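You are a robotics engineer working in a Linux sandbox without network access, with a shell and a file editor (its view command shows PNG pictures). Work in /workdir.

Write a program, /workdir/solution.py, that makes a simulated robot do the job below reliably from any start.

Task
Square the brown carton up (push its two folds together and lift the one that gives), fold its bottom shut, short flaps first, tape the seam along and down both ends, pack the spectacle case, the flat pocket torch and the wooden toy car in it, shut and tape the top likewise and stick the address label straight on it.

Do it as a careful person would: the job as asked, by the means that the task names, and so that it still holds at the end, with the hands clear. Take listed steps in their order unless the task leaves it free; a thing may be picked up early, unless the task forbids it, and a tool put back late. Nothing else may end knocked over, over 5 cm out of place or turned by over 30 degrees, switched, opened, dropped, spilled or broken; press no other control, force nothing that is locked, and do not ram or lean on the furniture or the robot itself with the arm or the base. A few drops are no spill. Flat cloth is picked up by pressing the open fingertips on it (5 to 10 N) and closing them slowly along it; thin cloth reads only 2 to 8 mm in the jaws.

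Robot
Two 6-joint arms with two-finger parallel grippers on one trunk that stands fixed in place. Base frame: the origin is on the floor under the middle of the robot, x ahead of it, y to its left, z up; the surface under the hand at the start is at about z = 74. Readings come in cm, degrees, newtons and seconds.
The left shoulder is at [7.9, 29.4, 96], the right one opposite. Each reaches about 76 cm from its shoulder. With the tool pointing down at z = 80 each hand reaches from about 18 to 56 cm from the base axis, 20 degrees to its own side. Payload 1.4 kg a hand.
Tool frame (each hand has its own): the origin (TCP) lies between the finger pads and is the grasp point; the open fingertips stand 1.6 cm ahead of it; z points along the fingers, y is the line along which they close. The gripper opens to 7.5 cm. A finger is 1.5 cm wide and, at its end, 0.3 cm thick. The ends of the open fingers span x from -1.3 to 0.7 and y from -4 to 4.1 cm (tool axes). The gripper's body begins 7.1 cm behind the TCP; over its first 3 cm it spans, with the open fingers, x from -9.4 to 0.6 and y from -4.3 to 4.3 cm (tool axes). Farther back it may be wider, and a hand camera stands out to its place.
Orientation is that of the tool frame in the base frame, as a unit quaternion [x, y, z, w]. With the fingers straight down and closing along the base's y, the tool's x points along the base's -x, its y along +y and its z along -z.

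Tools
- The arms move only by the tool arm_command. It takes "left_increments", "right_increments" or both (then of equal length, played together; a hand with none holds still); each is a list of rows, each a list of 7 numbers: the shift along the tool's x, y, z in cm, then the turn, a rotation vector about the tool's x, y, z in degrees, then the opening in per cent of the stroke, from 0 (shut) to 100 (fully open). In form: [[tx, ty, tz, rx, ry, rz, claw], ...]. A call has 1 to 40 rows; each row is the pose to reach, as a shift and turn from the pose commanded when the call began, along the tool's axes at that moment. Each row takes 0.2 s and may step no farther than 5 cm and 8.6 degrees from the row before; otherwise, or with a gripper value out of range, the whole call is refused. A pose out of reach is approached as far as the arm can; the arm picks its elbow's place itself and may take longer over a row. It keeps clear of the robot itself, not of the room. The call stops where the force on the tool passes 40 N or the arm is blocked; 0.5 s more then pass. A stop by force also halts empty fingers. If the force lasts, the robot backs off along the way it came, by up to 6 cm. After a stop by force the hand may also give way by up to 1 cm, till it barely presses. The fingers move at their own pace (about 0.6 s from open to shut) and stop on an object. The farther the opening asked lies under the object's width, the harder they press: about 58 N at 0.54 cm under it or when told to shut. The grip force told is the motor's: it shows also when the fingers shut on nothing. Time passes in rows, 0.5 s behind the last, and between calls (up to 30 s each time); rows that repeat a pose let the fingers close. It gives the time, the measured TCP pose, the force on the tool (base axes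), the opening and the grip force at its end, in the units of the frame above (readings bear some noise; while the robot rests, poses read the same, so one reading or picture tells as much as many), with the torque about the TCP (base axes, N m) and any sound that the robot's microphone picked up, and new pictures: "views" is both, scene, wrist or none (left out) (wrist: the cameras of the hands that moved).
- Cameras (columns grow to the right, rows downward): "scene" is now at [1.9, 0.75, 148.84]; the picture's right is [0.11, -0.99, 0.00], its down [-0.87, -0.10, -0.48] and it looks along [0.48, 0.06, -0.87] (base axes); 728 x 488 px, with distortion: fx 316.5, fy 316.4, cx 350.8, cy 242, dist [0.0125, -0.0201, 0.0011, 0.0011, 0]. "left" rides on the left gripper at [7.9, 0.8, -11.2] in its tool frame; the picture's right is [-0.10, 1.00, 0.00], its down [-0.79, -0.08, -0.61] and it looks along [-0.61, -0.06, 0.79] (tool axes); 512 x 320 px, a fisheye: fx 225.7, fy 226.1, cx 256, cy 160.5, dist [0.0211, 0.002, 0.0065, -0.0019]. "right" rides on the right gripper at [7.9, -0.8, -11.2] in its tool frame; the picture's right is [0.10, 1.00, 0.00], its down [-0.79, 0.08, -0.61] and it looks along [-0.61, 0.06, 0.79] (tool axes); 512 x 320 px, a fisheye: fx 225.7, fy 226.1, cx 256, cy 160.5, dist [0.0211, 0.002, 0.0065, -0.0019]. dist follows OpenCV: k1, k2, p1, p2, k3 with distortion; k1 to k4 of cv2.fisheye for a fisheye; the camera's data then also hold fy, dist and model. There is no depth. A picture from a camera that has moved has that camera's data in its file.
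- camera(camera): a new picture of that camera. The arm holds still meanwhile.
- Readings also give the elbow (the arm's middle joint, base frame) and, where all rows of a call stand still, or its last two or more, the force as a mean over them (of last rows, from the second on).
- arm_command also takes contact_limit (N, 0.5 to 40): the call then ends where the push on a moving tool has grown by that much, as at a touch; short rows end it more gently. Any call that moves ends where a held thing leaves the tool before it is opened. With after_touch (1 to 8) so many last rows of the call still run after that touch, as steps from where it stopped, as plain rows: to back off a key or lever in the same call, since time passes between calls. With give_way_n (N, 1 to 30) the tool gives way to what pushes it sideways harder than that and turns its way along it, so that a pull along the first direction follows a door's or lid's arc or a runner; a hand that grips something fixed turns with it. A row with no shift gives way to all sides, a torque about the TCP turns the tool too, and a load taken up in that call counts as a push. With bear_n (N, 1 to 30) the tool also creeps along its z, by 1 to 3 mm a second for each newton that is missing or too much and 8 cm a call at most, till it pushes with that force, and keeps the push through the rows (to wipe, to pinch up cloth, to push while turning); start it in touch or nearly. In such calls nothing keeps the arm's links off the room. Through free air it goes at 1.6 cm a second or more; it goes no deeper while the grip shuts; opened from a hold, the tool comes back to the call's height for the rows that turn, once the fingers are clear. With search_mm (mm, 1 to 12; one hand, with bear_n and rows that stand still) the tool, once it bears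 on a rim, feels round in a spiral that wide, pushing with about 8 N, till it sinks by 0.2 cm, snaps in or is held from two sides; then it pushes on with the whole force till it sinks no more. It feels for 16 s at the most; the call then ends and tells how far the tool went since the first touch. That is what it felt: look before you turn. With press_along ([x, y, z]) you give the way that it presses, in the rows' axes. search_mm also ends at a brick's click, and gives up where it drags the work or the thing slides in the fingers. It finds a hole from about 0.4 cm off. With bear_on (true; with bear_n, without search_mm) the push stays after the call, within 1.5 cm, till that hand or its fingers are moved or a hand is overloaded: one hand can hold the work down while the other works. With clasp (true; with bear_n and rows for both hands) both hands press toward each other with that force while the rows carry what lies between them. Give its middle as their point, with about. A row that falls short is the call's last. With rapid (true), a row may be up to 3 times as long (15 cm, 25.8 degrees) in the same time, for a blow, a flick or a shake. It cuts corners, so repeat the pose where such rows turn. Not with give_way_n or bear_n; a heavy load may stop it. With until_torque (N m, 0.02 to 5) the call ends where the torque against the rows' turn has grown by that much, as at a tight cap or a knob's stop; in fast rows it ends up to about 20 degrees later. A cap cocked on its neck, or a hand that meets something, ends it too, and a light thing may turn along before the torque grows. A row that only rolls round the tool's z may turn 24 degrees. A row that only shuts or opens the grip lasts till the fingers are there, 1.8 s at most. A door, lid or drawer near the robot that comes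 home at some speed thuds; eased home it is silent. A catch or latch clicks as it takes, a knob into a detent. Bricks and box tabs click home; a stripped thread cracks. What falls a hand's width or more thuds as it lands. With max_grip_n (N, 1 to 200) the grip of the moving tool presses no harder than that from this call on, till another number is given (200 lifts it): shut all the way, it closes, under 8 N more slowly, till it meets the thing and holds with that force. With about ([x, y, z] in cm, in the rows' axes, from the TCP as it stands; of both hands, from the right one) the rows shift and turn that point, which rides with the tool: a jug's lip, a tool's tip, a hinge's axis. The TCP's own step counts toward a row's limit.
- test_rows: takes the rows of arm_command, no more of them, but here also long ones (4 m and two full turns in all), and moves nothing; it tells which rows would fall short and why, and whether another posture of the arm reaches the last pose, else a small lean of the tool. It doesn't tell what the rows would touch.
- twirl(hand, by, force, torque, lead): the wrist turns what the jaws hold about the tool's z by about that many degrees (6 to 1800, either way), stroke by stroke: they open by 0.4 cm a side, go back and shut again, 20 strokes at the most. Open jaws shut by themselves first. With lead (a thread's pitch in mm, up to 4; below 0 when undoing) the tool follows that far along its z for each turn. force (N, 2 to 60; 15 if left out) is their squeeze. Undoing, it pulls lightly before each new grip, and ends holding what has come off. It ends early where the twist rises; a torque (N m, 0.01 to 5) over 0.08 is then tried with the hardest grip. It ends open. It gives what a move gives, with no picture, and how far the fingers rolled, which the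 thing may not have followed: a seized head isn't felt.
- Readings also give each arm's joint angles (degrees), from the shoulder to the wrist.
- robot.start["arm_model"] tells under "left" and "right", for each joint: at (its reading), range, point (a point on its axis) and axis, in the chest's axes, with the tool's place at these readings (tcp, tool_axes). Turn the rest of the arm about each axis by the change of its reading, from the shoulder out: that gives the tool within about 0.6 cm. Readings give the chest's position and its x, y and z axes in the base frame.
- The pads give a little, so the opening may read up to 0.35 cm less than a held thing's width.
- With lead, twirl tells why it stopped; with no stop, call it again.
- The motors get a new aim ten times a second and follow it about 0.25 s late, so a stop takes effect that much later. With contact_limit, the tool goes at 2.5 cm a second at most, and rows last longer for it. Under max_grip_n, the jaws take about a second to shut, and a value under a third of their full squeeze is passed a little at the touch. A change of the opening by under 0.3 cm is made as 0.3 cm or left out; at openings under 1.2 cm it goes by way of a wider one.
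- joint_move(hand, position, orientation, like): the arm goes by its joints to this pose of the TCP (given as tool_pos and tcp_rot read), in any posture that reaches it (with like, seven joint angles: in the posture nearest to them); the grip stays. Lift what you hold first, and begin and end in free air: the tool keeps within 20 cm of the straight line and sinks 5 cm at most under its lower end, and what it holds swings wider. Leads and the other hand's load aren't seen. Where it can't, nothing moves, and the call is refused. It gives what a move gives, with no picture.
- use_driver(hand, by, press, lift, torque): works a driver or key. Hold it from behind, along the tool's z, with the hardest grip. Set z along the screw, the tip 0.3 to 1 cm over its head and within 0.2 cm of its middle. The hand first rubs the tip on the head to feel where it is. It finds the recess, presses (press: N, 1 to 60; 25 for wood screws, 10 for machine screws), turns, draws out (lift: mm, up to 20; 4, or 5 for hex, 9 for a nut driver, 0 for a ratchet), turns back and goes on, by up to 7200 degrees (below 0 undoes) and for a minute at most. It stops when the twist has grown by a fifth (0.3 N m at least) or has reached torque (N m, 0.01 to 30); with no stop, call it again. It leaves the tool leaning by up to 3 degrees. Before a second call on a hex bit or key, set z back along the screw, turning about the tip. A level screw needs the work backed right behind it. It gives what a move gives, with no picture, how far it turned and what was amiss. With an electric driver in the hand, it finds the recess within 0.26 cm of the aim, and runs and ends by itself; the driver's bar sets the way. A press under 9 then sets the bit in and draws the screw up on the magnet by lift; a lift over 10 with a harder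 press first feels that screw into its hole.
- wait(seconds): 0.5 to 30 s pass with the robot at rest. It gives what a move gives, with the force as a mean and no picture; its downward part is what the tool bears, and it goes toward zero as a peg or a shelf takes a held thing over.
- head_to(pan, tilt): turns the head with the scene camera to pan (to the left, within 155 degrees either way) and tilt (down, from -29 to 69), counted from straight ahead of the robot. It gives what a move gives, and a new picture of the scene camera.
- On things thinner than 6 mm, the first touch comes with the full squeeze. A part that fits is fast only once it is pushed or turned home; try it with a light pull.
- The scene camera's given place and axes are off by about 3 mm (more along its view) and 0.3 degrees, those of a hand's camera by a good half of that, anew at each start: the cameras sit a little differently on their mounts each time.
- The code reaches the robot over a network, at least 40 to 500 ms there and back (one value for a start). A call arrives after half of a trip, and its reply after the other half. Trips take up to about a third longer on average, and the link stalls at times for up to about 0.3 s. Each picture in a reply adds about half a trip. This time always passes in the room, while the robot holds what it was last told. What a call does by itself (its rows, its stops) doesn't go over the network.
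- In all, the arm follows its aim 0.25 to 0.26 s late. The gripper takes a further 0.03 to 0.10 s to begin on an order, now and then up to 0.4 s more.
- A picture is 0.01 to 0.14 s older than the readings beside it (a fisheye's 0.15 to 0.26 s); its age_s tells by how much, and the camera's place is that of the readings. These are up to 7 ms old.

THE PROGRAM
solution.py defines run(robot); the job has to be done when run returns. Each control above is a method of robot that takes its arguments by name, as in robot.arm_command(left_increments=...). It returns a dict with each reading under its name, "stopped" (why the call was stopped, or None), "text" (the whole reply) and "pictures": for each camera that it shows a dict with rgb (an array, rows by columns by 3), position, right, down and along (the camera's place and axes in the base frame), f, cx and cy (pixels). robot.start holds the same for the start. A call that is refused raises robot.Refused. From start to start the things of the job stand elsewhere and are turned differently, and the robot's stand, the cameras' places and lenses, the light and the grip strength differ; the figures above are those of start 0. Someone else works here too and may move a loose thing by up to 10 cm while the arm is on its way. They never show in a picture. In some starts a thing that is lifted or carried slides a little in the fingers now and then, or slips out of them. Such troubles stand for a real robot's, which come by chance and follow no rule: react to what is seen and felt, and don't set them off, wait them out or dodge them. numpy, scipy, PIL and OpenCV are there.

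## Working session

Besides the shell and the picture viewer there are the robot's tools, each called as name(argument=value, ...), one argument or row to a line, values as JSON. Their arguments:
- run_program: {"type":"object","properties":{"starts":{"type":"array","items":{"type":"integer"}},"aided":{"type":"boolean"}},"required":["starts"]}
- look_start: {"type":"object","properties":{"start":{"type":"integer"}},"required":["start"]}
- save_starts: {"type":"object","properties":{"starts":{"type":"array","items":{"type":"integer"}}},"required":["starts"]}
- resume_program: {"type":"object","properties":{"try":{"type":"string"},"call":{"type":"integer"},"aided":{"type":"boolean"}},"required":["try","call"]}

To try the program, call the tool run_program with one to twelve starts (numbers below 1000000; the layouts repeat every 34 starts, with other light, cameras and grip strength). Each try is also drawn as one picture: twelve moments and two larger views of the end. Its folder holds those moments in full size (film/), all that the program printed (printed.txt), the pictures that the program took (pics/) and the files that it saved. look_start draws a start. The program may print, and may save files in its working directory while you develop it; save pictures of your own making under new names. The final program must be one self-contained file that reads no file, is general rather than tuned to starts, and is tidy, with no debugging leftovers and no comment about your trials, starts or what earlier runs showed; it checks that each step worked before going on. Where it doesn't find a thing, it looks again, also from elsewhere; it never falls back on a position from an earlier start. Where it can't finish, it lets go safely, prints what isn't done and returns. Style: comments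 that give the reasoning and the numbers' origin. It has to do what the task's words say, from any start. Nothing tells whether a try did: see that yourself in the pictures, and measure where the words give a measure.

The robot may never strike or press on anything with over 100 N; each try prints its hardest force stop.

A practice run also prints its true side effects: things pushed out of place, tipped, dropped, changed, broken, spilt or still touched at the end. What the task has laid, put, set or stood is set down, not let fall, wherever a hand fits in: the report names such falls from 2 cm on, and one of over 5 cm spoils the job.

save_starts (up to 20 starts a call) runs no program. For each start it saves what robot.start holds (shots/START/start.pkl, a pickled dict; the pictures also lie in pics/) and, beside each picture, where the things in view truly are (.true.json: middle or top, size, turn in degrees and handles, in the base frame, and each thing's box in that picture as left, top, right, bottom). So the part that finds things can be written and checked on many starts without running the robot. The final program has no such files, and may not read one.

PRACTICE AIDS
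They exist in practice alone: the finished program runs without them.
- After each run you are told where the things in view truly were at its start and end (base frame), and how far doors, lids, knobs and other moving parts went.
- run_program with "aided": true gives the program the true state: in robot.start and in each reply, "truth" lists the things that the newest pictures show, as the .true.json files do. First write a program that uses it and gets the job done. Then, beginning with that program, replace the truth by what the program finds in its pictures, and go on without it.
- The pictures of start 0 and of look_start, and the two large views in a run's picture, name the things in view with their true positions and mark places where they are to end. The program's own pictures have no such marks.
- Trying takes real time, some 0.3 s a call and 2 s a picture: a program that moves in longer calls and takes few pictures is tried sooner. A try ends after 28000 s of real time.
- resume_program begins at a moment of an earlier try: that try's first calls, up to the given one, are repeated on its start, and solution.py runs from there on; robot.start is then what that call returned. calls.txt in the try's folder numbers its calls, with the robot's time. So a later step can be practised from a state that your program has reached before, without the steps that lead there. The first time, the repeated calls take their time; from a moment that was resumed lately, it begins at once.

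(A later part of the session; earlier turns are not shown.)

```bash
cd /workdir && cat src/arms.py src/steps1.py
```

```text
# ---------------------------------------------------------------- moving
class Failed(Exception):
    """A step did not work and the job cannot go on."""


class Stopped(Failed):
    """A move ended early: the hand met something, or lost what it held."""


class Missed(Failed):
    """A thing was not where the hand went for it."""


def differ(A, B, shift, turn):
    """Whether two poses are more than so many centimetres or degrees apart."""
    return max(np.divide(gap(A, B), (shift, turn))) > 1


def other(hand):
    return HANDS[hand == "left"]


def tip_at(p, R):
    """The tool pose that has the finger ends at p."""
    return pose(p - R @ TIP, R)


def pointing(p, pitch, azimuth, roll=0):
    """Finger ends at p, pointing down by pitch. With no roll the jaws are level and the camera is below."""
    z = heading(azimuth) * cos(pitch) - Z * sin(pitch)
    return tip_at(p, frame(z, y=heading(azimuth + 90)) @ rot(Z, roll))


def drawn_back(T, by):
    return T @ pose([0, 0, -by])


def steps(A, B, step, turn):
    d, a = gap(A, B)
    return max(1, int(np.ceil(max(d / step, a / turn) - 1e-6)))


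Plan = namedtuple("Plan", "score choice way")


def strictly(free):
    """A lack of room counts fourfold where the robot itself would stop short."""
    return min(free, 4 * free)


def feasible(plan, what, least=-1.0):
    """The balls round the hand are generous, so a plan may cut into them a little."""
    if plan.score < least:
        raise Failed("found no way to " + what)
    return plan


class Arms:
    """Turns poses in the base frame into rows, and keeps track of what was commanded."""

    def __init__(self, robot):
        self.robot, self.heard = robot, []
        self.note(robot.start)
        self.aim = {h: self.at(h) for h in HANDS}
        self.opening = {h: self.width(h) for h in HANDS}
        self.load = {h: np.zeros((0, 4)) for h in HANDS}  # balls round a held thing, in the tool frame
        self.blocks, self.walls = {}, []  # what stands in the room, by name, and the carton's own walls and flaps
        self.missed = []  # poses in which the jaws have just failed to get hold
        self.random = np.random.default_rng(0)

    def note(self, reply):
        if "left_tool_pos" in reply:
            self.now = reply
        self.heard += reply.get("text", "").partition("heard:")[2].split("\n")[0].replace(",", " ").split()
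        return reply

    def call(self, name, **args):
        return self.note(getattr(self.robot, name)(**args))

    def at(self, hand):
        return pose(self.now[hand + "_tool_pos"], Rot.from_quat(self.now[hand + "_tcp_rot"]).as_matrix())

    def tip(self, hand):
        return apply(self.at(hand), TIP)

    def width(self, hand):
        return self.now[hand + "_grip_width"]

    def force(self, hand):
        return vec(*self.now[hand + "_ft_force"])

    def play(self, paths, **options):
        """One row for each pose."""
        count = max(map(len, paths.values()))
        paths = {h: p + p[-1:] * (count - len(p)) for h, p in paths.items()}
        for i in range(0, count, 40):
            for h, path in paths.items():
                moves = [inv(self.aim[h]) @ T for T in path[i:i + 40]]
                claw = float(np.clip(self.opening[h] / 0.075, 0, 100))
                options[h + "_increments"] = [[*M[:3, 3].tolist(), *rotvec(M[:3, :3]).tolist(), claw] for M in moves]
            reply = self.call("arm_command", **options)
            for h, path in paths.items():
                short = reply["stopped"] or h + " hand out of reach" in reply["text"]
                self.aim[h] = self.at(h) if short else path[i:i + 40][-1]
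            if "left the tool" in str(reply["stopped"]) and all(self.opening[h] > 2 for h in paths):
                # Jaws that are not shut have only brushed something.
                row = i + int(re.search(r"row (\d+)", reply["stopped"])[1]) - 1
                return self.glide(**{h: path[row:] for h, path in paths.items()})
            if reply["stopped"]:
                raise Stopped("a move was stopped: %s" % reply["stopped"])

    def glide(self, left=(), right=(), step=2.5, turn=7, hold=0, **options):
        """Straight moves through the given poses, both hands in step."""
        ways = {h: list(w) for h, w in zip(HANDS, (left, right)) if len(w)}
        paths, last = {h: [] for h in ways}, dict(self.aim)
        for i in range(max(map(len, ways.values()))):
            goals = {h: w[min(i, len(w) - 1)] for h, w in ways.items()}
            n = max(steps(last[h], T, step, turn) for h, T in goals.items())
            for h, T in goals.items():
                paths[h] += [blend(last[h], T, (k + 1) / n) for k in range(n)]
            last = goals
        self.play({h: p + p[-1:] * hold for h, p in paths.items()}, **options)

    def move(self, hand, *way, **options):
        self.glide(**{hand: way}, **options)

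    def jaws(self, hand, opening, **options):
        self.opening[hand] = opening
        self.play({hand: [self.aim[hand]] * 3}, **options)

    def ahead(self, hand, T):
        """The command that brings the hand to T if it lags as it does now."""
        return T @ inv(self.at(hand)) @ self.aim[hand]

    def settle(self, goals, within=0.25, axes=(1, 1, 1), turn=False):
        """Makes up for the soft joints' lag till the readings are at the goals. Gives the lag by hand."""
        if turn:
            self.glide(**{h: [self.ahead(h, T)] for h, T in goals.items()})
        for _ in range(2):
            errors = {h: (T[:3, 3] - self.at(h)[:3, 3]) * axes for h, T in goals.items()}
            if max(np.linalg.norm(e) for e in errors.values()) < within:
                break
            self.glide(**{h: [shifted(self.aim[h], np.clip(e, -1.5, 1.5))] for h, e in errors.items()})
        return {h: self.aim[h][:3, 3] - T[:3, 3] for h, T in goals.items()}

    def feel(self, hands, way, force=5.0, step=0.3, farthest=3.0):
        """Edges the hands on till each meets something. Gives where their finger ends then read.

        The hands must have come that way already, so that the joints' friction is in the first reading. Steps are
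        short since an upright hand is as stiff as 30 N a centimetre.
        """
        before = {h: self.force(h) @ way for h in hands}
        going = list(hands)
        for _ in range(int(farthest / step)):
            self.glide(**{h: [shifted(self.aim[h], step * way)] for h in going})
            going = [h for h in going if before[h] - self.force(h) @ way < force]
            if not going:
                break
        return {h: self.tip(h) for h in hands}

    def body(self, hand):
        """Balls round an arm where it is now."""
        return self.shape(hand, solve(hand, self.at(hand))[0])

    def shape(self, hand, q, opening=None):
        """Balls round an arm and what it holds."""
        b = balls(hand, q, self.opening[hand] if opening is None else opening)
        load = self.load[hand]
        if len(load):
            b = np.vstack([np.column_stack([apply(chain(hand, q)[0], load[:, :3]), load[:, 3]]), b])
        return b

    def shapes(self, hand, way, opening=None):
        return [self.shape(hand, solve(hand, T)[0], w) for T, w in zip(way, np.broadcast_to(opening, len(way)))]

    def clearances(self, hand, q, mate):
        """The room between an arm and each thing that it could run into."""
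        b = self.shape(hand, q)
        return vec(*[room(b, blocks) for blocks in (*self.blocks.values(), self.walls)],
                   (b[:, 2] - b[:, 3]).min() - TABLE, own_room(hand, b), between(b, mate))

    def route(self, hand, goal, keep=3.0):
        """Joint angles along a free way to a pose: straight if possible, else by two random trees."""
        mate = self.body(other(hand))
        ends = [np.clip(solve(hand, T)[0], Q_LO + 0.5, Q_HI - 0.5) for T in (self.aim[hand], goal)]
        tight = [self.clearances(hand, q, mate) for q in ends]
        places = [chain(hand, q)[0][:3, 3] for q in ends]

        def free(q):
            # Less room has to do close to an end that has less itself.
            p = chain(hand, q)[0][:3, 3]
            need = np.minimum(*[c - 0.9 / keep + 0.15 * np.linalg.norm(p - e) for c, e in zip(tight, places)])
            return all(self.clearances(hand, q, mate) > np.minimum(keep, need))

        def joined(a, b):
            n = int(np.abs((b - a) * vec(1, 1, 0.8, 0.5, 0.5, 0.4)).max() / 2) + 1
            return all(free(a + (b - a) * k / n) for k in sorted(range(1, n + 1), key=lambda k: -(k & -k)))

        if joined(*ends):
            return ends
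        trees = [[(q, None)] for q in ends]
        for tree, T in zip(trees, (self.aim[hand], goal)):
            # From a tight spot, the way out is mostly upward or backward.
            for q, margin in (solve(hand, shifted(drawn_back(T, back), up * Z)) for back in (0, 6) for up in (5, 14)):
                if margin > 0 and joined(tree[0][0], q):
                    tree.append((q, tree[0]))
        lo = np.maximum(np.minimum(*ends) - 50, vec(-100, -60, -70, -80, -75, -112))
        hi = np.minimum(np.maximum(*ends) + 50, vec(100, 80, 80, 84, 75, 112))
        for k in range(1200):
            mine, theirs = trees[k % 2], trees[1 - k % 2]
            target = theirs[k // 2][0] if k < 2 * len(theirs) and k < 10 else self.random.uniform(lo, hi)
            near = min(mine, key=lambda node: np.linalg.norm(node[0] - target))
            q = near[0] + (target - near[0]) * min(1, 35 / np.linalg.norm(target - near[0]))
            if not joined(near[0], q):
                continue
            mine.append((q, near))
            meet = min(theirs, key=lambda node: np.linalg.norm(node[0] - q))
            if joined(q, meet[0]):
                halves = [[], []]
                for half, node in zip(halves, (mine[-1], meet) if k % 2 == 0 else (meet, mine[-1])):
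                    while node:
                        half.append(node[0])
                        node = node[1]
                way = halves[0][::-1] + halves[1]
                for _ in range(40):
                    i, j = sorted(self.random.choice(len(way) - 1, 2))
                    a, b = (way[n] + (way[n + 1] - way[n]) * self.random.uniform() for n in (i, j))
                    if i < j and joined(a, b):
                        way[i + 1:j + 1] = [a, b]
                return way
        if keep > 1:
            return self.route(hand, goal, keep / 2)
        raise Failed("found no free way for the %s arm" % hand)

    def travel(self, hand, goal, step=4.0, turn=8.0):
        """A move through free air, round whatever is known to stand there."""
        for _ in range(3):
            self.play({hand: self.rows_to(hand, goal, step, turn)})
            # No friction or load drags a hand this far: the robot has cut a move short, and its aim is not the one noted here.
            if not differ(self.at(hand), goal, *((4.5, 13) if len(self.load[hand]) else (1.1, 5))):
                return
            self.aim[hand] = self.at(hand)
        raise Failed("the %s arm does not get through" % hand)

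    def rows_to(self, hand, goal, step, turn):
        way = self.route(hand, goal)
        fine = [chain(hand, a + (b - a) * t)[0] for a, b in zip(way, way[1:])
                for t in np.linspace(0, 1, int(np.abs(b - a).max() * 1.5) + 2)[1:]][:-1] + [goal]
        path, last = [], self.aim[hand]
        for T, after in zip(fine, fine[1:] + [None]):
            if after is None or steps(last, after, step, turn) > 1:
                n = steps(last, T, step, turn)
                path += [blend(last, T, (k + 1) / n) for k in range(n)]
                last = T
        return path

    def rate(self, hand, way, opening=None, skip=(), work=None, mates=None, floor=-99.0):
        """The least room along a way, in cm; 5 degrees to a joint's limit count as 1 cm.

        For each pose, opening may give the jaws' width, work the blocks that the finger ends work on,
        and mates the other arm's balls.
        """
        blocks = [k for name, ks in self.blocks.items() if name not in skip for k in ks]
        solved, held = [], len(self.load[hand])
        worst = 99.0 if all(differ(T, bad, 1.5, 10) for T in way for bad in self.missed) else -0.5
        for T in way:
            q, margin = solve(hand, T)
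            worst = min(worst, strictly(margin / 5))
            if worst <= floor:
                return worst
            solved.append(q)
        for i, (q, width) in enumerate(zip(solved, np.broadcast_to(opening, len(way)))):
            b = self.shape(hand, q, width)
            # The finger ends are meant to touch; what lies behind them may come close, if it must.
            rest = np.delete(b[held:], FINGER_ENDS, 0)
            near = min(room(rest, work[i] if work else ()), (rest[:, 2] - rest[:, 3]).min() - TABLE)
            worst = min(worst, room(b, blocks), strictly(own_room(hand, b)), 2.5 * near)
            if mates:
                worst = min(worst, strictly(between(b, mates[i])))
            if worst <= floor:
                break
        return worst

    def choose(self, hand, make, choices, cost=None, enough=3.0, **rating):
        """Of the ways that make() gives for the choices (if any), the one with the most room, less its cost."""
        best = Plan(-99.0, None, None)
        priced = [(cost(*choice) if cost else 0, choice) for choice in itertools.product(*choices)]
        for price, choice in sorted(priced, key=lambda entry: entry[0]):
            way = make(*choice) if enough - price > best.score else None
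            if way:
                score = min(enough, self.rate(hand, way, floor=best.score + price, **rating)) - price
                if score > best.score:
                    best = Plan(score, choice, way)
        return best

    def choose_both(self, make, choices, **options):
        """Ways that the two hands can go at the same time; choices and ways are given by hand."""
        alone = {h: self.choose(h, partial(make, h), choices, **options) for h in HANDS}
        best = Plan(-99.0, None, None)
        if min(plan.score for plan in alone.values()) <= best.score:
            return best
        for first in HANDS:
            score, choice, way = alone[first]
            second = other(first)
            mates = self.shapes(first, way, options.get("opening"))
            mate = self.choose(second, partial(make, second), choices, mates=mates, **options)
            if min(score, mate.score) > best.score:
                best = Plan(min(score, mate.score), {first: choice, second: mate.choice}, {first: way, second: mate.way})
            if best.score >= min(plan.score for plan in alone.values()):
                break
        return best


# ---------------------------------------------------------------- keeping track
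# Both arms turned out to the sides, and head poses (pan, tilt). From the first, the whole table shows.
PARKED = {hand: chain(hand, vec(yaw, -5, 5, 80, 0, 0))[0] for hand, yaw in zip(HANDS, (82, -82))}
HEAD_POSES = [(-12, 58), (20, 55), (-40, 55), (-12, 40)]
OPEN = 7.5
LOOSE = [*GOODS, "tape gun"]


class Job(Arms):
    """The arms, and what is known about the things on the table."""

    def __init__(self, robot):
        super().__init__(robot)
        self.places, self.colours, self.head = {}, {}, None
        self.outline = self.carton = self.bench = self.gun_home = self.gun_spot = None
        self.reserved = np.zeros((0, 4))  # balls round what the coming moves will sweep over

    def put(self, name, T):
        self.places[name], self.blocks[name] = T, KINDS[name].blocks(T)
        if name == "carton":
            self.walls = []

    def remove(self, name):
        self.places.pop(name, None)
        self.blocks.pop(name, None)

    def put_carton(self, carton):
        self.remove("carton")
        self.carton, self.blocks["carton"], self.walls = carton, carton.hull(), carton.blocks()

    def reserve(self, spheres=np.zeros((0, 4))):
        self.reserved = spheres[spheres[:, 2] - spheres[:, 3] < TABLE + 8]

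    def others(self, *names):
        return [block for name, blocks in self.blocks.items() if name not in names for block in blocks]

    def inside_edge(self, points):
        """How far the points all are within the table's edge."""
        return min(cv2.pointPolygonTest(self.outline, (float(p[0]), float(p[1])), True) for p in points)

    def park(self, *hands):
        for hand in hands:
            if gap(self.aim[hand], PARKED[hand])[0] > 1:
                self.travel(hand, PARKED[hand])

    def look(self, camera="scene", head=HEAD_POSES[0]):
        if camera == "scene" and head != self.head:
            reply, self.head = self.call("head_to", pan=head[0], tilt=head[1]), head
        else:
            reply = self.call("camera", camera=camera)
        pic = reply["pictures"][camera]
        colour = table_colour(pic["rgb"])
        if colour is not None:
            self.colours[camera] = colour
        if not self.colours:
            raise Failed("cannot see the table")
        colour = self.colours.get(camera, next(iter(self.colours.values())))
        return Sight(pic, colour, self.at(camera)[:3, 3] if camera in HANDS else None)

    def find(self, name, sight):
        """Looks for a thing where no other one is known to be. Tells whether it showed."""
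        known = self.places.get(name)
        if sight.fisheye:
            allowed = sight.draw([prism(known, circle(0, 0, 32), 0, 0)]) > 0
        else:
            allowed = grown(sight.draw([prism(pose(TABLE * Z), self.outline[:, 0], 0, 0)]), 3)
        solids = [solid for n, T in self.places.items() if n != name for solid in KINDS[n].solids(T)]
        if solids:
            allowed &= ~grown(sight.draw(solids), 3)
        T = KINDS[name].find(sight, allowed)
        if T is not None:
            # The goods are the same from either end: keep the end that was meant.
            turn = 180 if name in GOODS and known is not None and T[:3, 0] @ known[:3, 0] < 0 else 0
            self.put(name, T @ pose(0 * Z, rot(Z, turn)))
        return T is not None

    def review(self, sight):
        """Finds again the things that have been moved, so that the table shows where they lay. True if none has."""
        outlines = {name: sight.draw(KINDS[name].solids(T)) > 0 for name, T in self.places.items() if name in LOOSE}
        moved = [name for name, outline in outlines.items() if (outline & sight.mask("table")).sum() > 0.4 * outline.sum()]
        for name in moved:
            self.find(name, sight)
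        return not moved

    def search(self, *names):
        """Looks for things with the head, from pose to pose and with the free arms out of the way."""
        self.park(*[hand for hand in HANDS if not len(self.load[hand])])
        for head in HEAD_POSES:
            sight = self.look(head=head)
            if self.outline is None:
                self.outline = sight.table()
            names = [name for name in names if not self.find(name, sight)]
            if not names:
                return
        raise Failed("cannot find the " + ", ".join(names))

    def see_carton(self, guess, shear=0, around=1.5):
        """Fits the carton's place on the table, and its shear within so many degrees. None if it doesn't fit."""
        def model(x, y, yaw, more=0):
            return guess.but(shear=guess.shear + more).moved(vec(x, y, 0), yaw).resting()

        for head in HEAD_POSES[:3]:
            sight = self.look(head=head)
            self.review(sight)
            hidden = sight.behind(np.vstack([self.body(hand) for hand in HANDS]), 0.7) & ~sight.mask("table")
            score = np.where(sight.mask("card", "tape"), 1.0, np.where(hidden | sight.mask("red", "blue", "lime"), 0.0, -1.0))
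            shifts = np.linspace(-around, around, 2 * int(around / 2.5) + 1)
            shears = [(more,) for more in np.linspace(-shear, shear, 5)] if shear else [()]
            starts = [(x, y, 0, *more) for x in shifts for y in shifts for more in shears]
            found, share, against = sight.fit(score, lambda *p: model(*p).panels(), starts, (2, 2, 8, 10)[:len(starts[0])])
            drawn = sight.draw(model(*found).panels())
            known = [solid for name, T in self.places.items() for solid in KINDS[name].solids(T)]
            beside = sight.mask("card") & grown(drawn, 20) & ~grown(drawn | sight.draw(known), 2)
            if TRACE > 1: print("      fit %.2f %.2f %.3f" % (share, against, beside.sum() / drawn.sum()))
            if share > 0.4 and against < 0.08 and beside.sum() < 0.06 * drawn.sum():
                self.put_carton(model(*found))
                return self.carton
        return self.see_carton(guess, shear, 10) if around < 10 else None


def choose_bench(job):
    """Where the carton is to stand for folding and taping.

    By the joints' ranges, the right hand can draw the tape gun along a seam that heads -57 degrees through (46, -23)
    while the left one holds the flaps; nearer to the robot, the seam has to be farther right and more across.
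    The place gives way to the table's edge, the feeder and the leaflet.
    """
    def place(nearer, aside, turn):
        return lying(46 - nearer, -23 - 0.4 * nearer + aside, -57 - 0.7 * nearer + turn)

    def worth(nearer, aside, turn):
        body = Block(place(nearer, aside, turn) @ pose(10 * Z), (LENGTH + 0.7, WIDTH + 0.7, 20))
        free = room(body.balls(), job.blocks["label"] + job.blocks["leaflet"])
        edge = job.inside_edge(corners(body))
        return min(free, 6) + 2 * min(edge, 1) - 0.25 * abs(nearer) - 0.3 * abs(aside) - 0.2 * abs(turn)

    return place(*max(itertools.product(range(-3, 9), (-4, -2, 0, 2, 4), (-5, 0, 5)), key=lambda choice: worth(*choice)))


def bench_room(job):
    """The part of the table that the carton takes up at the bench, with room for shearing it and for the tape gun."""
    return Block(job.bench @ pose(-1.5 * X), (41, 23, 40))
```

```bash
cd /workdir && cat src/steps2.py src/steps5.py
```

```text
# ---------------------------------------------------------------- loose things
HOVER = 4.5  # the finger ends then pass 2 cm over the tallest of the goods


def good_grip(end, lean, along=0.0, side=0.0):
    """The hand across a thing's width, leaning toward one end, with the finger ends 1.1 cm over the table."""
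    R = rot(X, side) @ frame(vec(end * sin(lean), 0, -cos(lean)), x=-end * X)
    return pose([-end * along, 0, 1.1 + 1.6 * cos(lean) + 0.6 * sin(abs(lean)) + 2 * sin(abs(side))], R)


def gun_grip(lean, along, flip, side=0.0):
    """The hand on the gun's handle, leaning toward the roller. With flip -1 the camera is on the roller's side."""
    return pose([along, HANDLE_Y, -0.3 + sin(abs(side))], rot(X, side) @ frame(vec(sin(lean), 0, -cos(lean)), y=flip * Y))


# Only with this grip, near the roll and with the camera forward, does the wrist reach all along the seam.
TAPING_GRIP = gun_grip(20, -19.5, -1)


def come_down(T):
    return [shifted(T, HOVER * Z), T]


def take(job, name, plan, widths, force):
    """Picks a thing up and gives the hand and its grip, which plan(place) chooses.

    The hand's own camera has the last word, as the thing may have been moved and the hand is not quite where it reads.
    """
    fresh = False
    for _ in range(6):
        place = job.places[name]
        hand, grip = plan(place)
        job.opening[hand] = OPEN
        job.travel(hand, come_down(place @ grip)[0])
        if not job.find(name, job.look(hand)) and not fresh:
            job.search(name)
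            fresh = True
            continue
        fresh = False
        if differ(job.places[name] @ grip, place @ grip, 2.5, 15):
            continue
        over, goal = come_down(job.places[name] @ grip)
        job.settle({hand: over}, turn=True)
        job.move(hand, job.ahead(hand, goal), step=1.2)
        job.settle({hand: goal}, 0.4)
        job.jaws(hand, 0, max_grip_n=force)
        if widths[0] < job.width(hand) < widths[1]:
            job.remove(name)
            job.load[hand] = filled(KINDS[name].blocks(inv(grip) @ pose(0 * Z)))
            return hand, grip
        let_go(job, hand)
    raise Failed("cannot get hold of the " + name)


def let_go(job, hand, opening=OPEN, rise=HOVER + 1):
    job.jaws(hand, opening, max_grip_n=200)
    job.load[hand] = job.load[hand][:0]
    job.move(hand, shifted(job.aim[hand], rise * Z))


def set_down(job, name, hand, grip, place):
    over, goal = come_down(place @ grip)
    job.travel(hand, over, step=3, turn=6)
    job.move(hand, shifted(goal, 1.2 * Z), step=1.5)
    job.move(hand, shifted(job.ahead(hand, goal), -0.1 * Z), step=0.6, hold=1)
    let_go(job, hand)
    job.put(name, place)
    job.park(hand)


def again_if_lost(step):
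    """Repeats a step with a loose thing if that slipped out of the fingers, once it is found again."""
    def repeated(job, name, *args):
        for left in range(3, -1, -1):
            try:
                return step(job, name, *args)
            except Stopped as stop:
                holding = [hand for hand in HANDS if len(job.load[hand])]
                if not left or holding and "left the tool" not in str(stop):
                    raise
                for hand in holding:
                    let_go(job, hand, rise=2)
                job.search(name)
    return repeated


def good_grips(job, name, place, hand, upright=False):
    """The grips with which a hand can take a good there, the best first, each with its score."""
    found = []
    choices = [(0, 6), [0], [0]] if upright else [(0, 15, 30, 42, 50), np.linspace(0, GOODS[name][1][0] / 2 - 2, 3), (0, -12, 12)]
    for end, lean, along, side in itertools.product((1, -1), *choices):
        grip, cost = good_grip(end, lean, along, side), 0.015 * lean + 0.3 * along + 0.08 * abs(side)
        score = min(2.0, job.rate(hand, come_down(place @ grip), OPEN, [name], floor=-3)) - cost
        if score > -4:
            found.append(Plan(score, hand, grip))
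    return sorted(found, key=lambda plan: -plan.score)


def take_good(job, name, plan):
    width = GOODS[name][1][1]
    # The car's body is 1.7 cm narrower than its wheels.
    hand, grip = take(job, name, plan, (width - 2.3, width + 0.7), 35)
    job.move(hand, shifted(job.aim[hand], HOVER * Z), step=1.5)
    return hand, grip


def out_of_the_way(job, name, place):
    """How far a thing at this place is from the room that the work needs."""
    spheres = filled(KINDS[name].blocks(place))
    free = room(spheres, [bench_room(job)])
    return min(free, apart(spheres, job.reserved) - 1) if len(job.reserved) and free > -9 else free


def lies_clear(job, name, place):
    """The gun's handle may jut out over the table's edge, for the gun rests on its roll."""
    blocks = KINDS[name].blocks(place)
    return job.inside_edge(corners(blocks[0])) > 1.5 and room(filled(blocks), job.others(name)) > 2


def moving_plan(job, name, wanted):
    """The hand, the grip and the nearest free spot that is wanted(place) for one of the goods."""
    start, best = job.places[name], Plan(-99.0, None, None)
    spots = [lying(*spot) for spot in itertools.product(range(22, 62, 3), range(-9, 52, 3), range(0, 360, 30))]
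    suits = lru_cache(None)(lambda i: lies_clear(job, name, spots[i]) and wanted(spots[i]))
    for score, hand, grip in sorted((plan for hand in HANDS for plan in good_grips(job, name, start, hand)[:6]),
                                    key=lambda plan: -plan.score):
        if score > best.score + 0.5:
            plan = job.choose(hand, lambda i: solve(hand, spots[i] @ grip)[1] > 3 and suits(i) and come_down(spots[i] @ grip),
                              [range(len(spots))], cost=lambda i: 0.015 * math.dist(spots[i][:2, 3], start[:2, 3]),
                              enough=2.0, opening=OPEN, skip=[name], mates=job.shapes(other(hand), [PARKED[other(hand)]] * 2))
            if min(score, plan.score) > best.score:
                best = Plan(min(score, plan.score), (hand, grip), spots[plan.choice[0]])
    return best


@again_if_lost
def move_good(job, name, wanted):
    """If something is moved meanwhile, the chosen spot may be taken, and the good goes back where it was."""
    spots = {}

    def plan(place):
        found = feasible(moving_plan(job, name, wanted), "move the " + name, -4)
        spots.update(old=place, new=found.way)
        job.park(other(found.choice[0]))
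        return found.choice

    hand, grip = take_good(job, name, plan)
    job.travel(hand, come_down(spots["new"] @ grip)[0], step=3, turn=6)
    quiet = job.review(job.look())
    set_down(job, name, hand, grip, spots["new" if quiet else "old"])
    job.search(*[name] if quiet else [good for good in GOODS if good in job.places])


def gun_at(x, y, yaw):
    """The lying gun whose handle is gripped at (x, y)."""
    return lying(x, y, yaw) @ pose([19.5, -HANDLE_Y, GUN_HALF])


def take_gun(job, plan):
    def noted(place):
        job.gun_spot = place
        return "right", plan(place)

    grip = take(job, "tape gun", noted, (1.6, 3.0), 200)[1]
    if job.gun_home is None:
        job.gun_home = job.gun_spot
    job.move("right", shifted(job.aim["right"], (HOVER + 1) * Z), step=1.5)
    return grip


@again_if_lost
def move_gun(job, name, goals):
    """Lays the gun at the first of the goals that the hand reaches well, with a grip that suits both places.

    Where the handle lies across the arm's reach, the hand has to lean sideways; the jaws then turn the gun with them.
    """
    plans = []

    def plan(place):
        def way(i, lean, along, flip, first, last):
            return come_down(place @ gun_grip(lean, along, flip, first)) + come_down(goals[i] @ gun_grip(lean, along, flip, last))

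        def cost(i, lean, along, flip, first, last):
            return 0.1 * i + 0.01 * abs(lean - 20) - 0.15 * (along + 21) + 0.06 * (abs(first) + abs(last))

        choices = [range(len(goals)), range(-10, 51, 10), (-21, -24, -26), (1, -1), (0, -9, 9, -18, 18, -28), (0, -8, 8)]
        plans.append(feasible(job.choose("right", way, choices, cost, enough=1.5, opening=OPEN, skip=[name]), "move the tape gun", -2.5))
        return gun_grip(*plans[-1].choice[1:5])

    take_gun(job, plan)
    i, lean, along, flip, _, last = plans[-1].choice
    set_down(job, name, "right", gun_grip(lean, along, flip, last), goals[i])


def gun_ready(job):
    """The spot nearest to the gun, out of the way, where it can be taken with the taping grip."""
    start = (job.places["tape gun"] @ TAPING_GRIP)[:2, 3]

    def way(*place):
        gun = gun_at(*place)
        good = solve("right", gun @ TAPING_GRIP)[1] > 4 and lies_clear(job, "tape gun", gun)
        good = good and out_of_the_way(job, "tape gun", gun) > 1.5
        return good and come_down(gun @ TAPING_GRIP) + come_down(gun @ gun_grip(30, -21, 1))

    return job.choose("right", way, [range(20, 50, 2), range(-78, -44, 2), range(-20, 91, 10)], enough=2.0, opening=OPEN,
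                      cost=lambda x, y, yaw: 0.02 * math.dist((x, y), start) + 0.005 * abs(yaw), skip=["tape gun"])


def ready_gun(job):
    """Moves the gun out of the way and within reach of the taping grip, unless it lies so."""
    gun = job.places["tape gun"]
    if out_of_the_way(job, "tape gun", gun) < 0 or job.rate("right", come_down(gun @ TAPING_GRIP), OPEN, ["tape gun"]) < 0.6:
        spot = gun_at(*feasible(gun_ready(job), "lay the tape gun ready").choice)
        move_gun(job, "tape gun", [spot])


def make_room(job):
    """Moves aside the loose things that are in the way. Tells whether there were any."""
    names = [name for name in LOOSE if name in job.places and out_of_the_way(job, name, job.places[name]) < 0]
    for name in sorted(names, key=lambda n: -job.places[n][1, 3]):
        if name in GOODS:
            move_good(job, name, lambda place: out_of_the_way(job, name, place) > 2.5)
        else:
            ready_gun(job)
    return bool(names)


def return_gun(job):
    """Lays the gun back where it was, or as near to that as the hand reaches."""
    home, middle = job.gun_home, apply(job.gun_home, GUN_MIDDLE)
    nearer = unit((BASE["right"] - middle) * vec(1, 1, 0))
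    for tries, leeway in enumerate((2, 3.2, 3.6, 4.2)):
        job.search("tape gun")
        if not differ(job.places["tape gun"] @ pose(GUN_MIDDLE), home @ pose(GUN_MIDDLE), leeway, 5.5 * leeway):
            return
        if tries < 3:
            move_gun(job, "tape gun", [shifted(turned(home, Z, turn, middle), by * nearer)
                                       for by in (0, 1.2, 2.4) for turn in (0, -8, -16)])
    raise Failed("the tape gun is not back in its place")


# ---------------------------------------------------------------- turning over
# Between two finger ends the carton swings as on an axle. This point of the end walls is about level with its centre of
# mass and nearer, so that the carton comes to hang with its far wall down once it is lifted by 5.5 cm.
AXLE, LIFT = vec(0, -4.2, -1.6), 8.0


def laid_over(carton, shift):
    """The carton after that quarter turn and a shift, seen from its open end."""
    T = turned(carton.T, carton.seam, -90, apply(carton.T, AXLE)) @ pose(0 * Z, rot(X, 180))
    return Carton(T, carton.shear, carton.lower, carton.upper).moved(shift).resting()


def squeezing(hand, T, force, carton):
    return loaded(hand, T, (-force * OUTWARD[hand] * carton.seam, apply(T, TIP)))


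def clasp_plan(job, shift, skip=()):
    """The hands only shift, for the carton slides out between finger ends that turn. They keep out of its swing."""
    carton = job.carton
    swing = Block(carton.T @ pose(AXLE + 4 * Z), (LENGTH + 2 * CARD, 28, 36))

    def way(hand, pitch, inward, roll):
        out = OUTWARD[hand] * X
        R = frame(cos(inward) * (cos(pitch) * Y - sin(pitch) * Z) - sin(inward) * out, x=-out) @ rot(Z, roll)
        T, out = carton.T @ tip_at(AXLE + out * (LENGTH / 2 + 0.9), R), OUTWARD[hand] * carton.seam
        held = [T, shifted(T, LIFT * Z), shifted(T, shift + 0.8 * Z)]
        if all(solve(hand, squeezing(hand, H, 18, carton))[1] > 2 for H in held):
            return [shifted(T, 3 * out), *held, shifted(held[-1], 4 * out + 2 * Z)]

    work = [[swing]] * 3 + [laid_over(carton, shift).blocks()] * 2
    return job.choose_both(way, [range(0, 91, 15), (25, 30, 35, 45, 60, 75), (0, 90, -90, 180)], opening=0, enough=2.5, work=work,
                           cost=lambda pitch, inward, roll: 0.01 * (75 - inward), skip=["carton", *skip])


def choose_lying_place(job):
    """How far to shift the carton so that it can be stood up again, were the loose things away. Reserves the room."""
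    loose, best = ["tape gun", *GOODS], (-99, None, None)
    for along, across in sorted(itertools.product((0, -4, 4, 8), (0, 4, 8, 12)), key=lambda p: math.dist(p, (0, 4))):
        shift = along * job.carton.seam + across * job.carton.across
        cartons = carton_way(job, laid_over(job.carton, shift), loose)
        spheres = np.vstack([filled(c.blocks()) for c in cartons[:-1]])
        score = min(room(spheres, job.others("carton", *loose) + TRUNK) - 0.5, job.inside_edge([cartons[0].middle]) - 7)
        plans = []
        for plan in (lambda: stand_plan(job, cartons, loose), lambda: clasp_plan(job, shift, loose)):
            if score > best[0]:
                plans.append(plan())
                score = min(score, plans[-1].score)
        if score > best[0]:
            ways = [("left", plans[0].way), *plans[1].way.items()]
            best = (score, shift, np.vstack([spheres, *[b for hand, way in ways for b in job.shapes(hand, way, 0)]]))
        if score > 0.5:
            break
    if best[1] is None:
        raise Failed("found no place to turn the carton over")
    job.reserve(best[2])
    return best[1]


def lay_over(job, shift, force):
    """Lifts the carton between the hands till it has swung round, and lays it on its far wall. Tells whether it did."""
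    carton, plan = job.carton, feasible(clasp_plan(job, shift), "clasp the carton", -2)
    for hand in HANDS:
        job.opening[hand] = 0
        job.travel(hand, plan.way[hand][0])
    if not still_there(job):
        return False
    stages = [(1, 0), (1, force), (1, force), (2, force), (3, force), (3, 0)]
    job.glide(**{h: [squeezing(h, plan.way[h][i], push, carton) for i, push in stages] for h in HANDS}, step=0.7)
    job.glide(**{hand: plan.way[hand][-1:] for hand in HANDS}, step=1.5)
    # Lying, the carton shows the head no more of the tape than a tail.
    sight = job.look()
    tape = sight.mask("tape") & (sight.draw([prism(carton.T, oblong(32, 36), 0, HEIGHT / 2)]) > 0)
    strip = sight.draw([prism(carton.T, oblong(LENGTH, 4.8), HEIGHT / 2, HEIGHT / 2)])
    if TRACE: print("   tape", tape.sum(), strip.sum())
    if np.count_nonzero(tape) > 0.7 * np.count_nonzero(strip):
        see_again(job)
        return False
    job.put_carton(laid_over(carton, shift))
    return True


def turn_over(job):
    """A quarter turn between the hands, and another one by a flap."""
    for force in (18, 18, 21, 24):
        shift = choose_lying_place(job)
        make_room(job)
        if lay_over(job, shift, force):
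            break
        job.park(*HANDS)
    else:
        raise Failed("the carton did not swing over")
    job.reserve()
    see_again(job)
    job.park("right")
    stand_up(job)
    steer(job, "left")
    grip = inv(job.carton.hinge(1)) @ job.aim["left"]
    job.put_carton(job.carton.folded(1, 0))
    job.move("left", job.carton.hinge(1) @ grip, step=1.2, turn=4)
    off_flap(job, "left", 1)
    job.park("left")
    see_again(job)


# ---------------------------------------------------------------- packing
def in_carton(carton, along, across, height, tilt=0.0):
    """The hand pointing down into the carton with its camera toward the left end and its finger ends at that height over
    the bottom. It is 20.2 cm long, so it fits no other way. A tilt takes the finger ends toward the far wall."""
    p = carton.middle + along * carton.seam + across * carton.across + (height - HEIGHT / 2) * Z
    return tip_at(p, rot(carton.seam, tilt) @ frame(-Z, x=-carton.seam))


def packing_way(carton, across, height, tilt, ease):
    """The hand goes in with room on the fingers' side. Then it shifts till they touch the flap there, which leaves all
    the spare 1.8 cm to the camera, whatever the errors. Over the carton it leans as far as the arm's reach asks."""
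    rim = HEIGHT + FLAP
    return [in_carton(carton, -0.5, 0, rim + 3.5, ease), in_carton(carton, -0.5, 0, rim - 4, ease / 3),
            in_carton(carton, -0.5, 0, rim - 8.5), in_carton(carton, 2.0, 0, rim - 8.5), in_carton(carton, 1.6, 0, height + 6),
            in_carton(carton, 1.4, across, height + 4.5, tilt), in_carton(carton, 1.4, across, height + 1, tilt)]


# Where each thing goes: how far from the middle toward the far wall, on how high a bed, and the hand's tilt. The hand is
# too long to reach the carton's ends, so there are two lanes only and the torch lies on the case.
PACKING = {"spectacle case": (3.7, 0, 10), "wooden toy car": (-3.7, 0, -10), "flat pocket torch": (3.4, 3.4, 3)}


def shows_inside(job, name):
    sight = job.look("right")
    mouth = prism(job.carton.T, oblong(LENGTH - 2, WIDTH - 2), -3, 0)
    return np.count_nonzero(sight.mask(GOODS[name][0]) & (sight.draw([mouth]) > 0)) > 150


def within_reach(job, name, place):
    """Whether the right hand can take a good there from straight above, as it has to for packing."""
    return any(plan.score > 0.3 for plan in good_grips(job, name, place, "right", upright=True))


@again_if_lost
def pack_good(job, name):
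    def grip(place):
        return "right", feasible(max(good_grips(job, name, place, "right", upright=True), default=Plan(-99, None, None),
                                     key=lambda plan: plan.score), "reach the " + name).way

    for _ in range(3):
        if not within_reach(job, name, job.places[name]):
            move_good(job, name, partial(within_reach, job, name))
    job.park("left")
    take_good(job, name, grip)
    across, bed, tilt = PACKING[name]
    for _ in range(4):
        plan = feasible(job.choose("right", lambda ease: packing_way(job.carton, across, bed + 1.3, tilt, ease), [range(0, 31, 6)],
                                   cost=lambda ease: 0.04 * ease, enough=2.0, opening=job.width("right"), skip=["carton"]),
                        "reach into the carton")
        job.travel("right", plan.way[0], step=3, turn=6)
        if still_there(job):
            break
    job.settle({"right": plan.way[0]}, turn=True)
    job.move("right", *[job.ahead("right", T) for T in plan.way[1:3]], step=1.5, turn=4)
    job.move("right", *[job.ahead("right", T) for T in plan.way[3:]], step=1.2, turn=4)
    job.feel(["right"], -Z, farthest=2.2)
    job.jaws("right", job.width("right") + (1.0 if name != "wooden toy car" else 1.4), max_grip_n=200)
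    job.load["right"] = job.load["right"][:0]
    job.move("right", *plan.way[-2:-4:-1], in_carton(job.carton, 1.2, 0, 11), *plan.way[1::-1], step=1.5, turn=4)
    if not shows_inside(job, name):
        raise Failed("the %s does not show in the carton" % name)


def pack(job):
    """The car may go in at any time, so it goes first if it lies at hand or where the others have to be passed on."""
    case, car, torch = PACKING
    for name in (case, torch, car):
        for blocking in (car, torch):
            if (name not in job.places or within_reach(job, name, job.places[name])
                    or moving_plan(job, name, partial(within_reach, job, name)).score > -1):
                break
            if blocking == car and car in job.places:
                pack_good(job, car)
            elif blocking == torch != name:
                move_good(job, torch, lambda place: place[1, 3] > 22)
        if name in job.places:
            pack_good(job, name)
```

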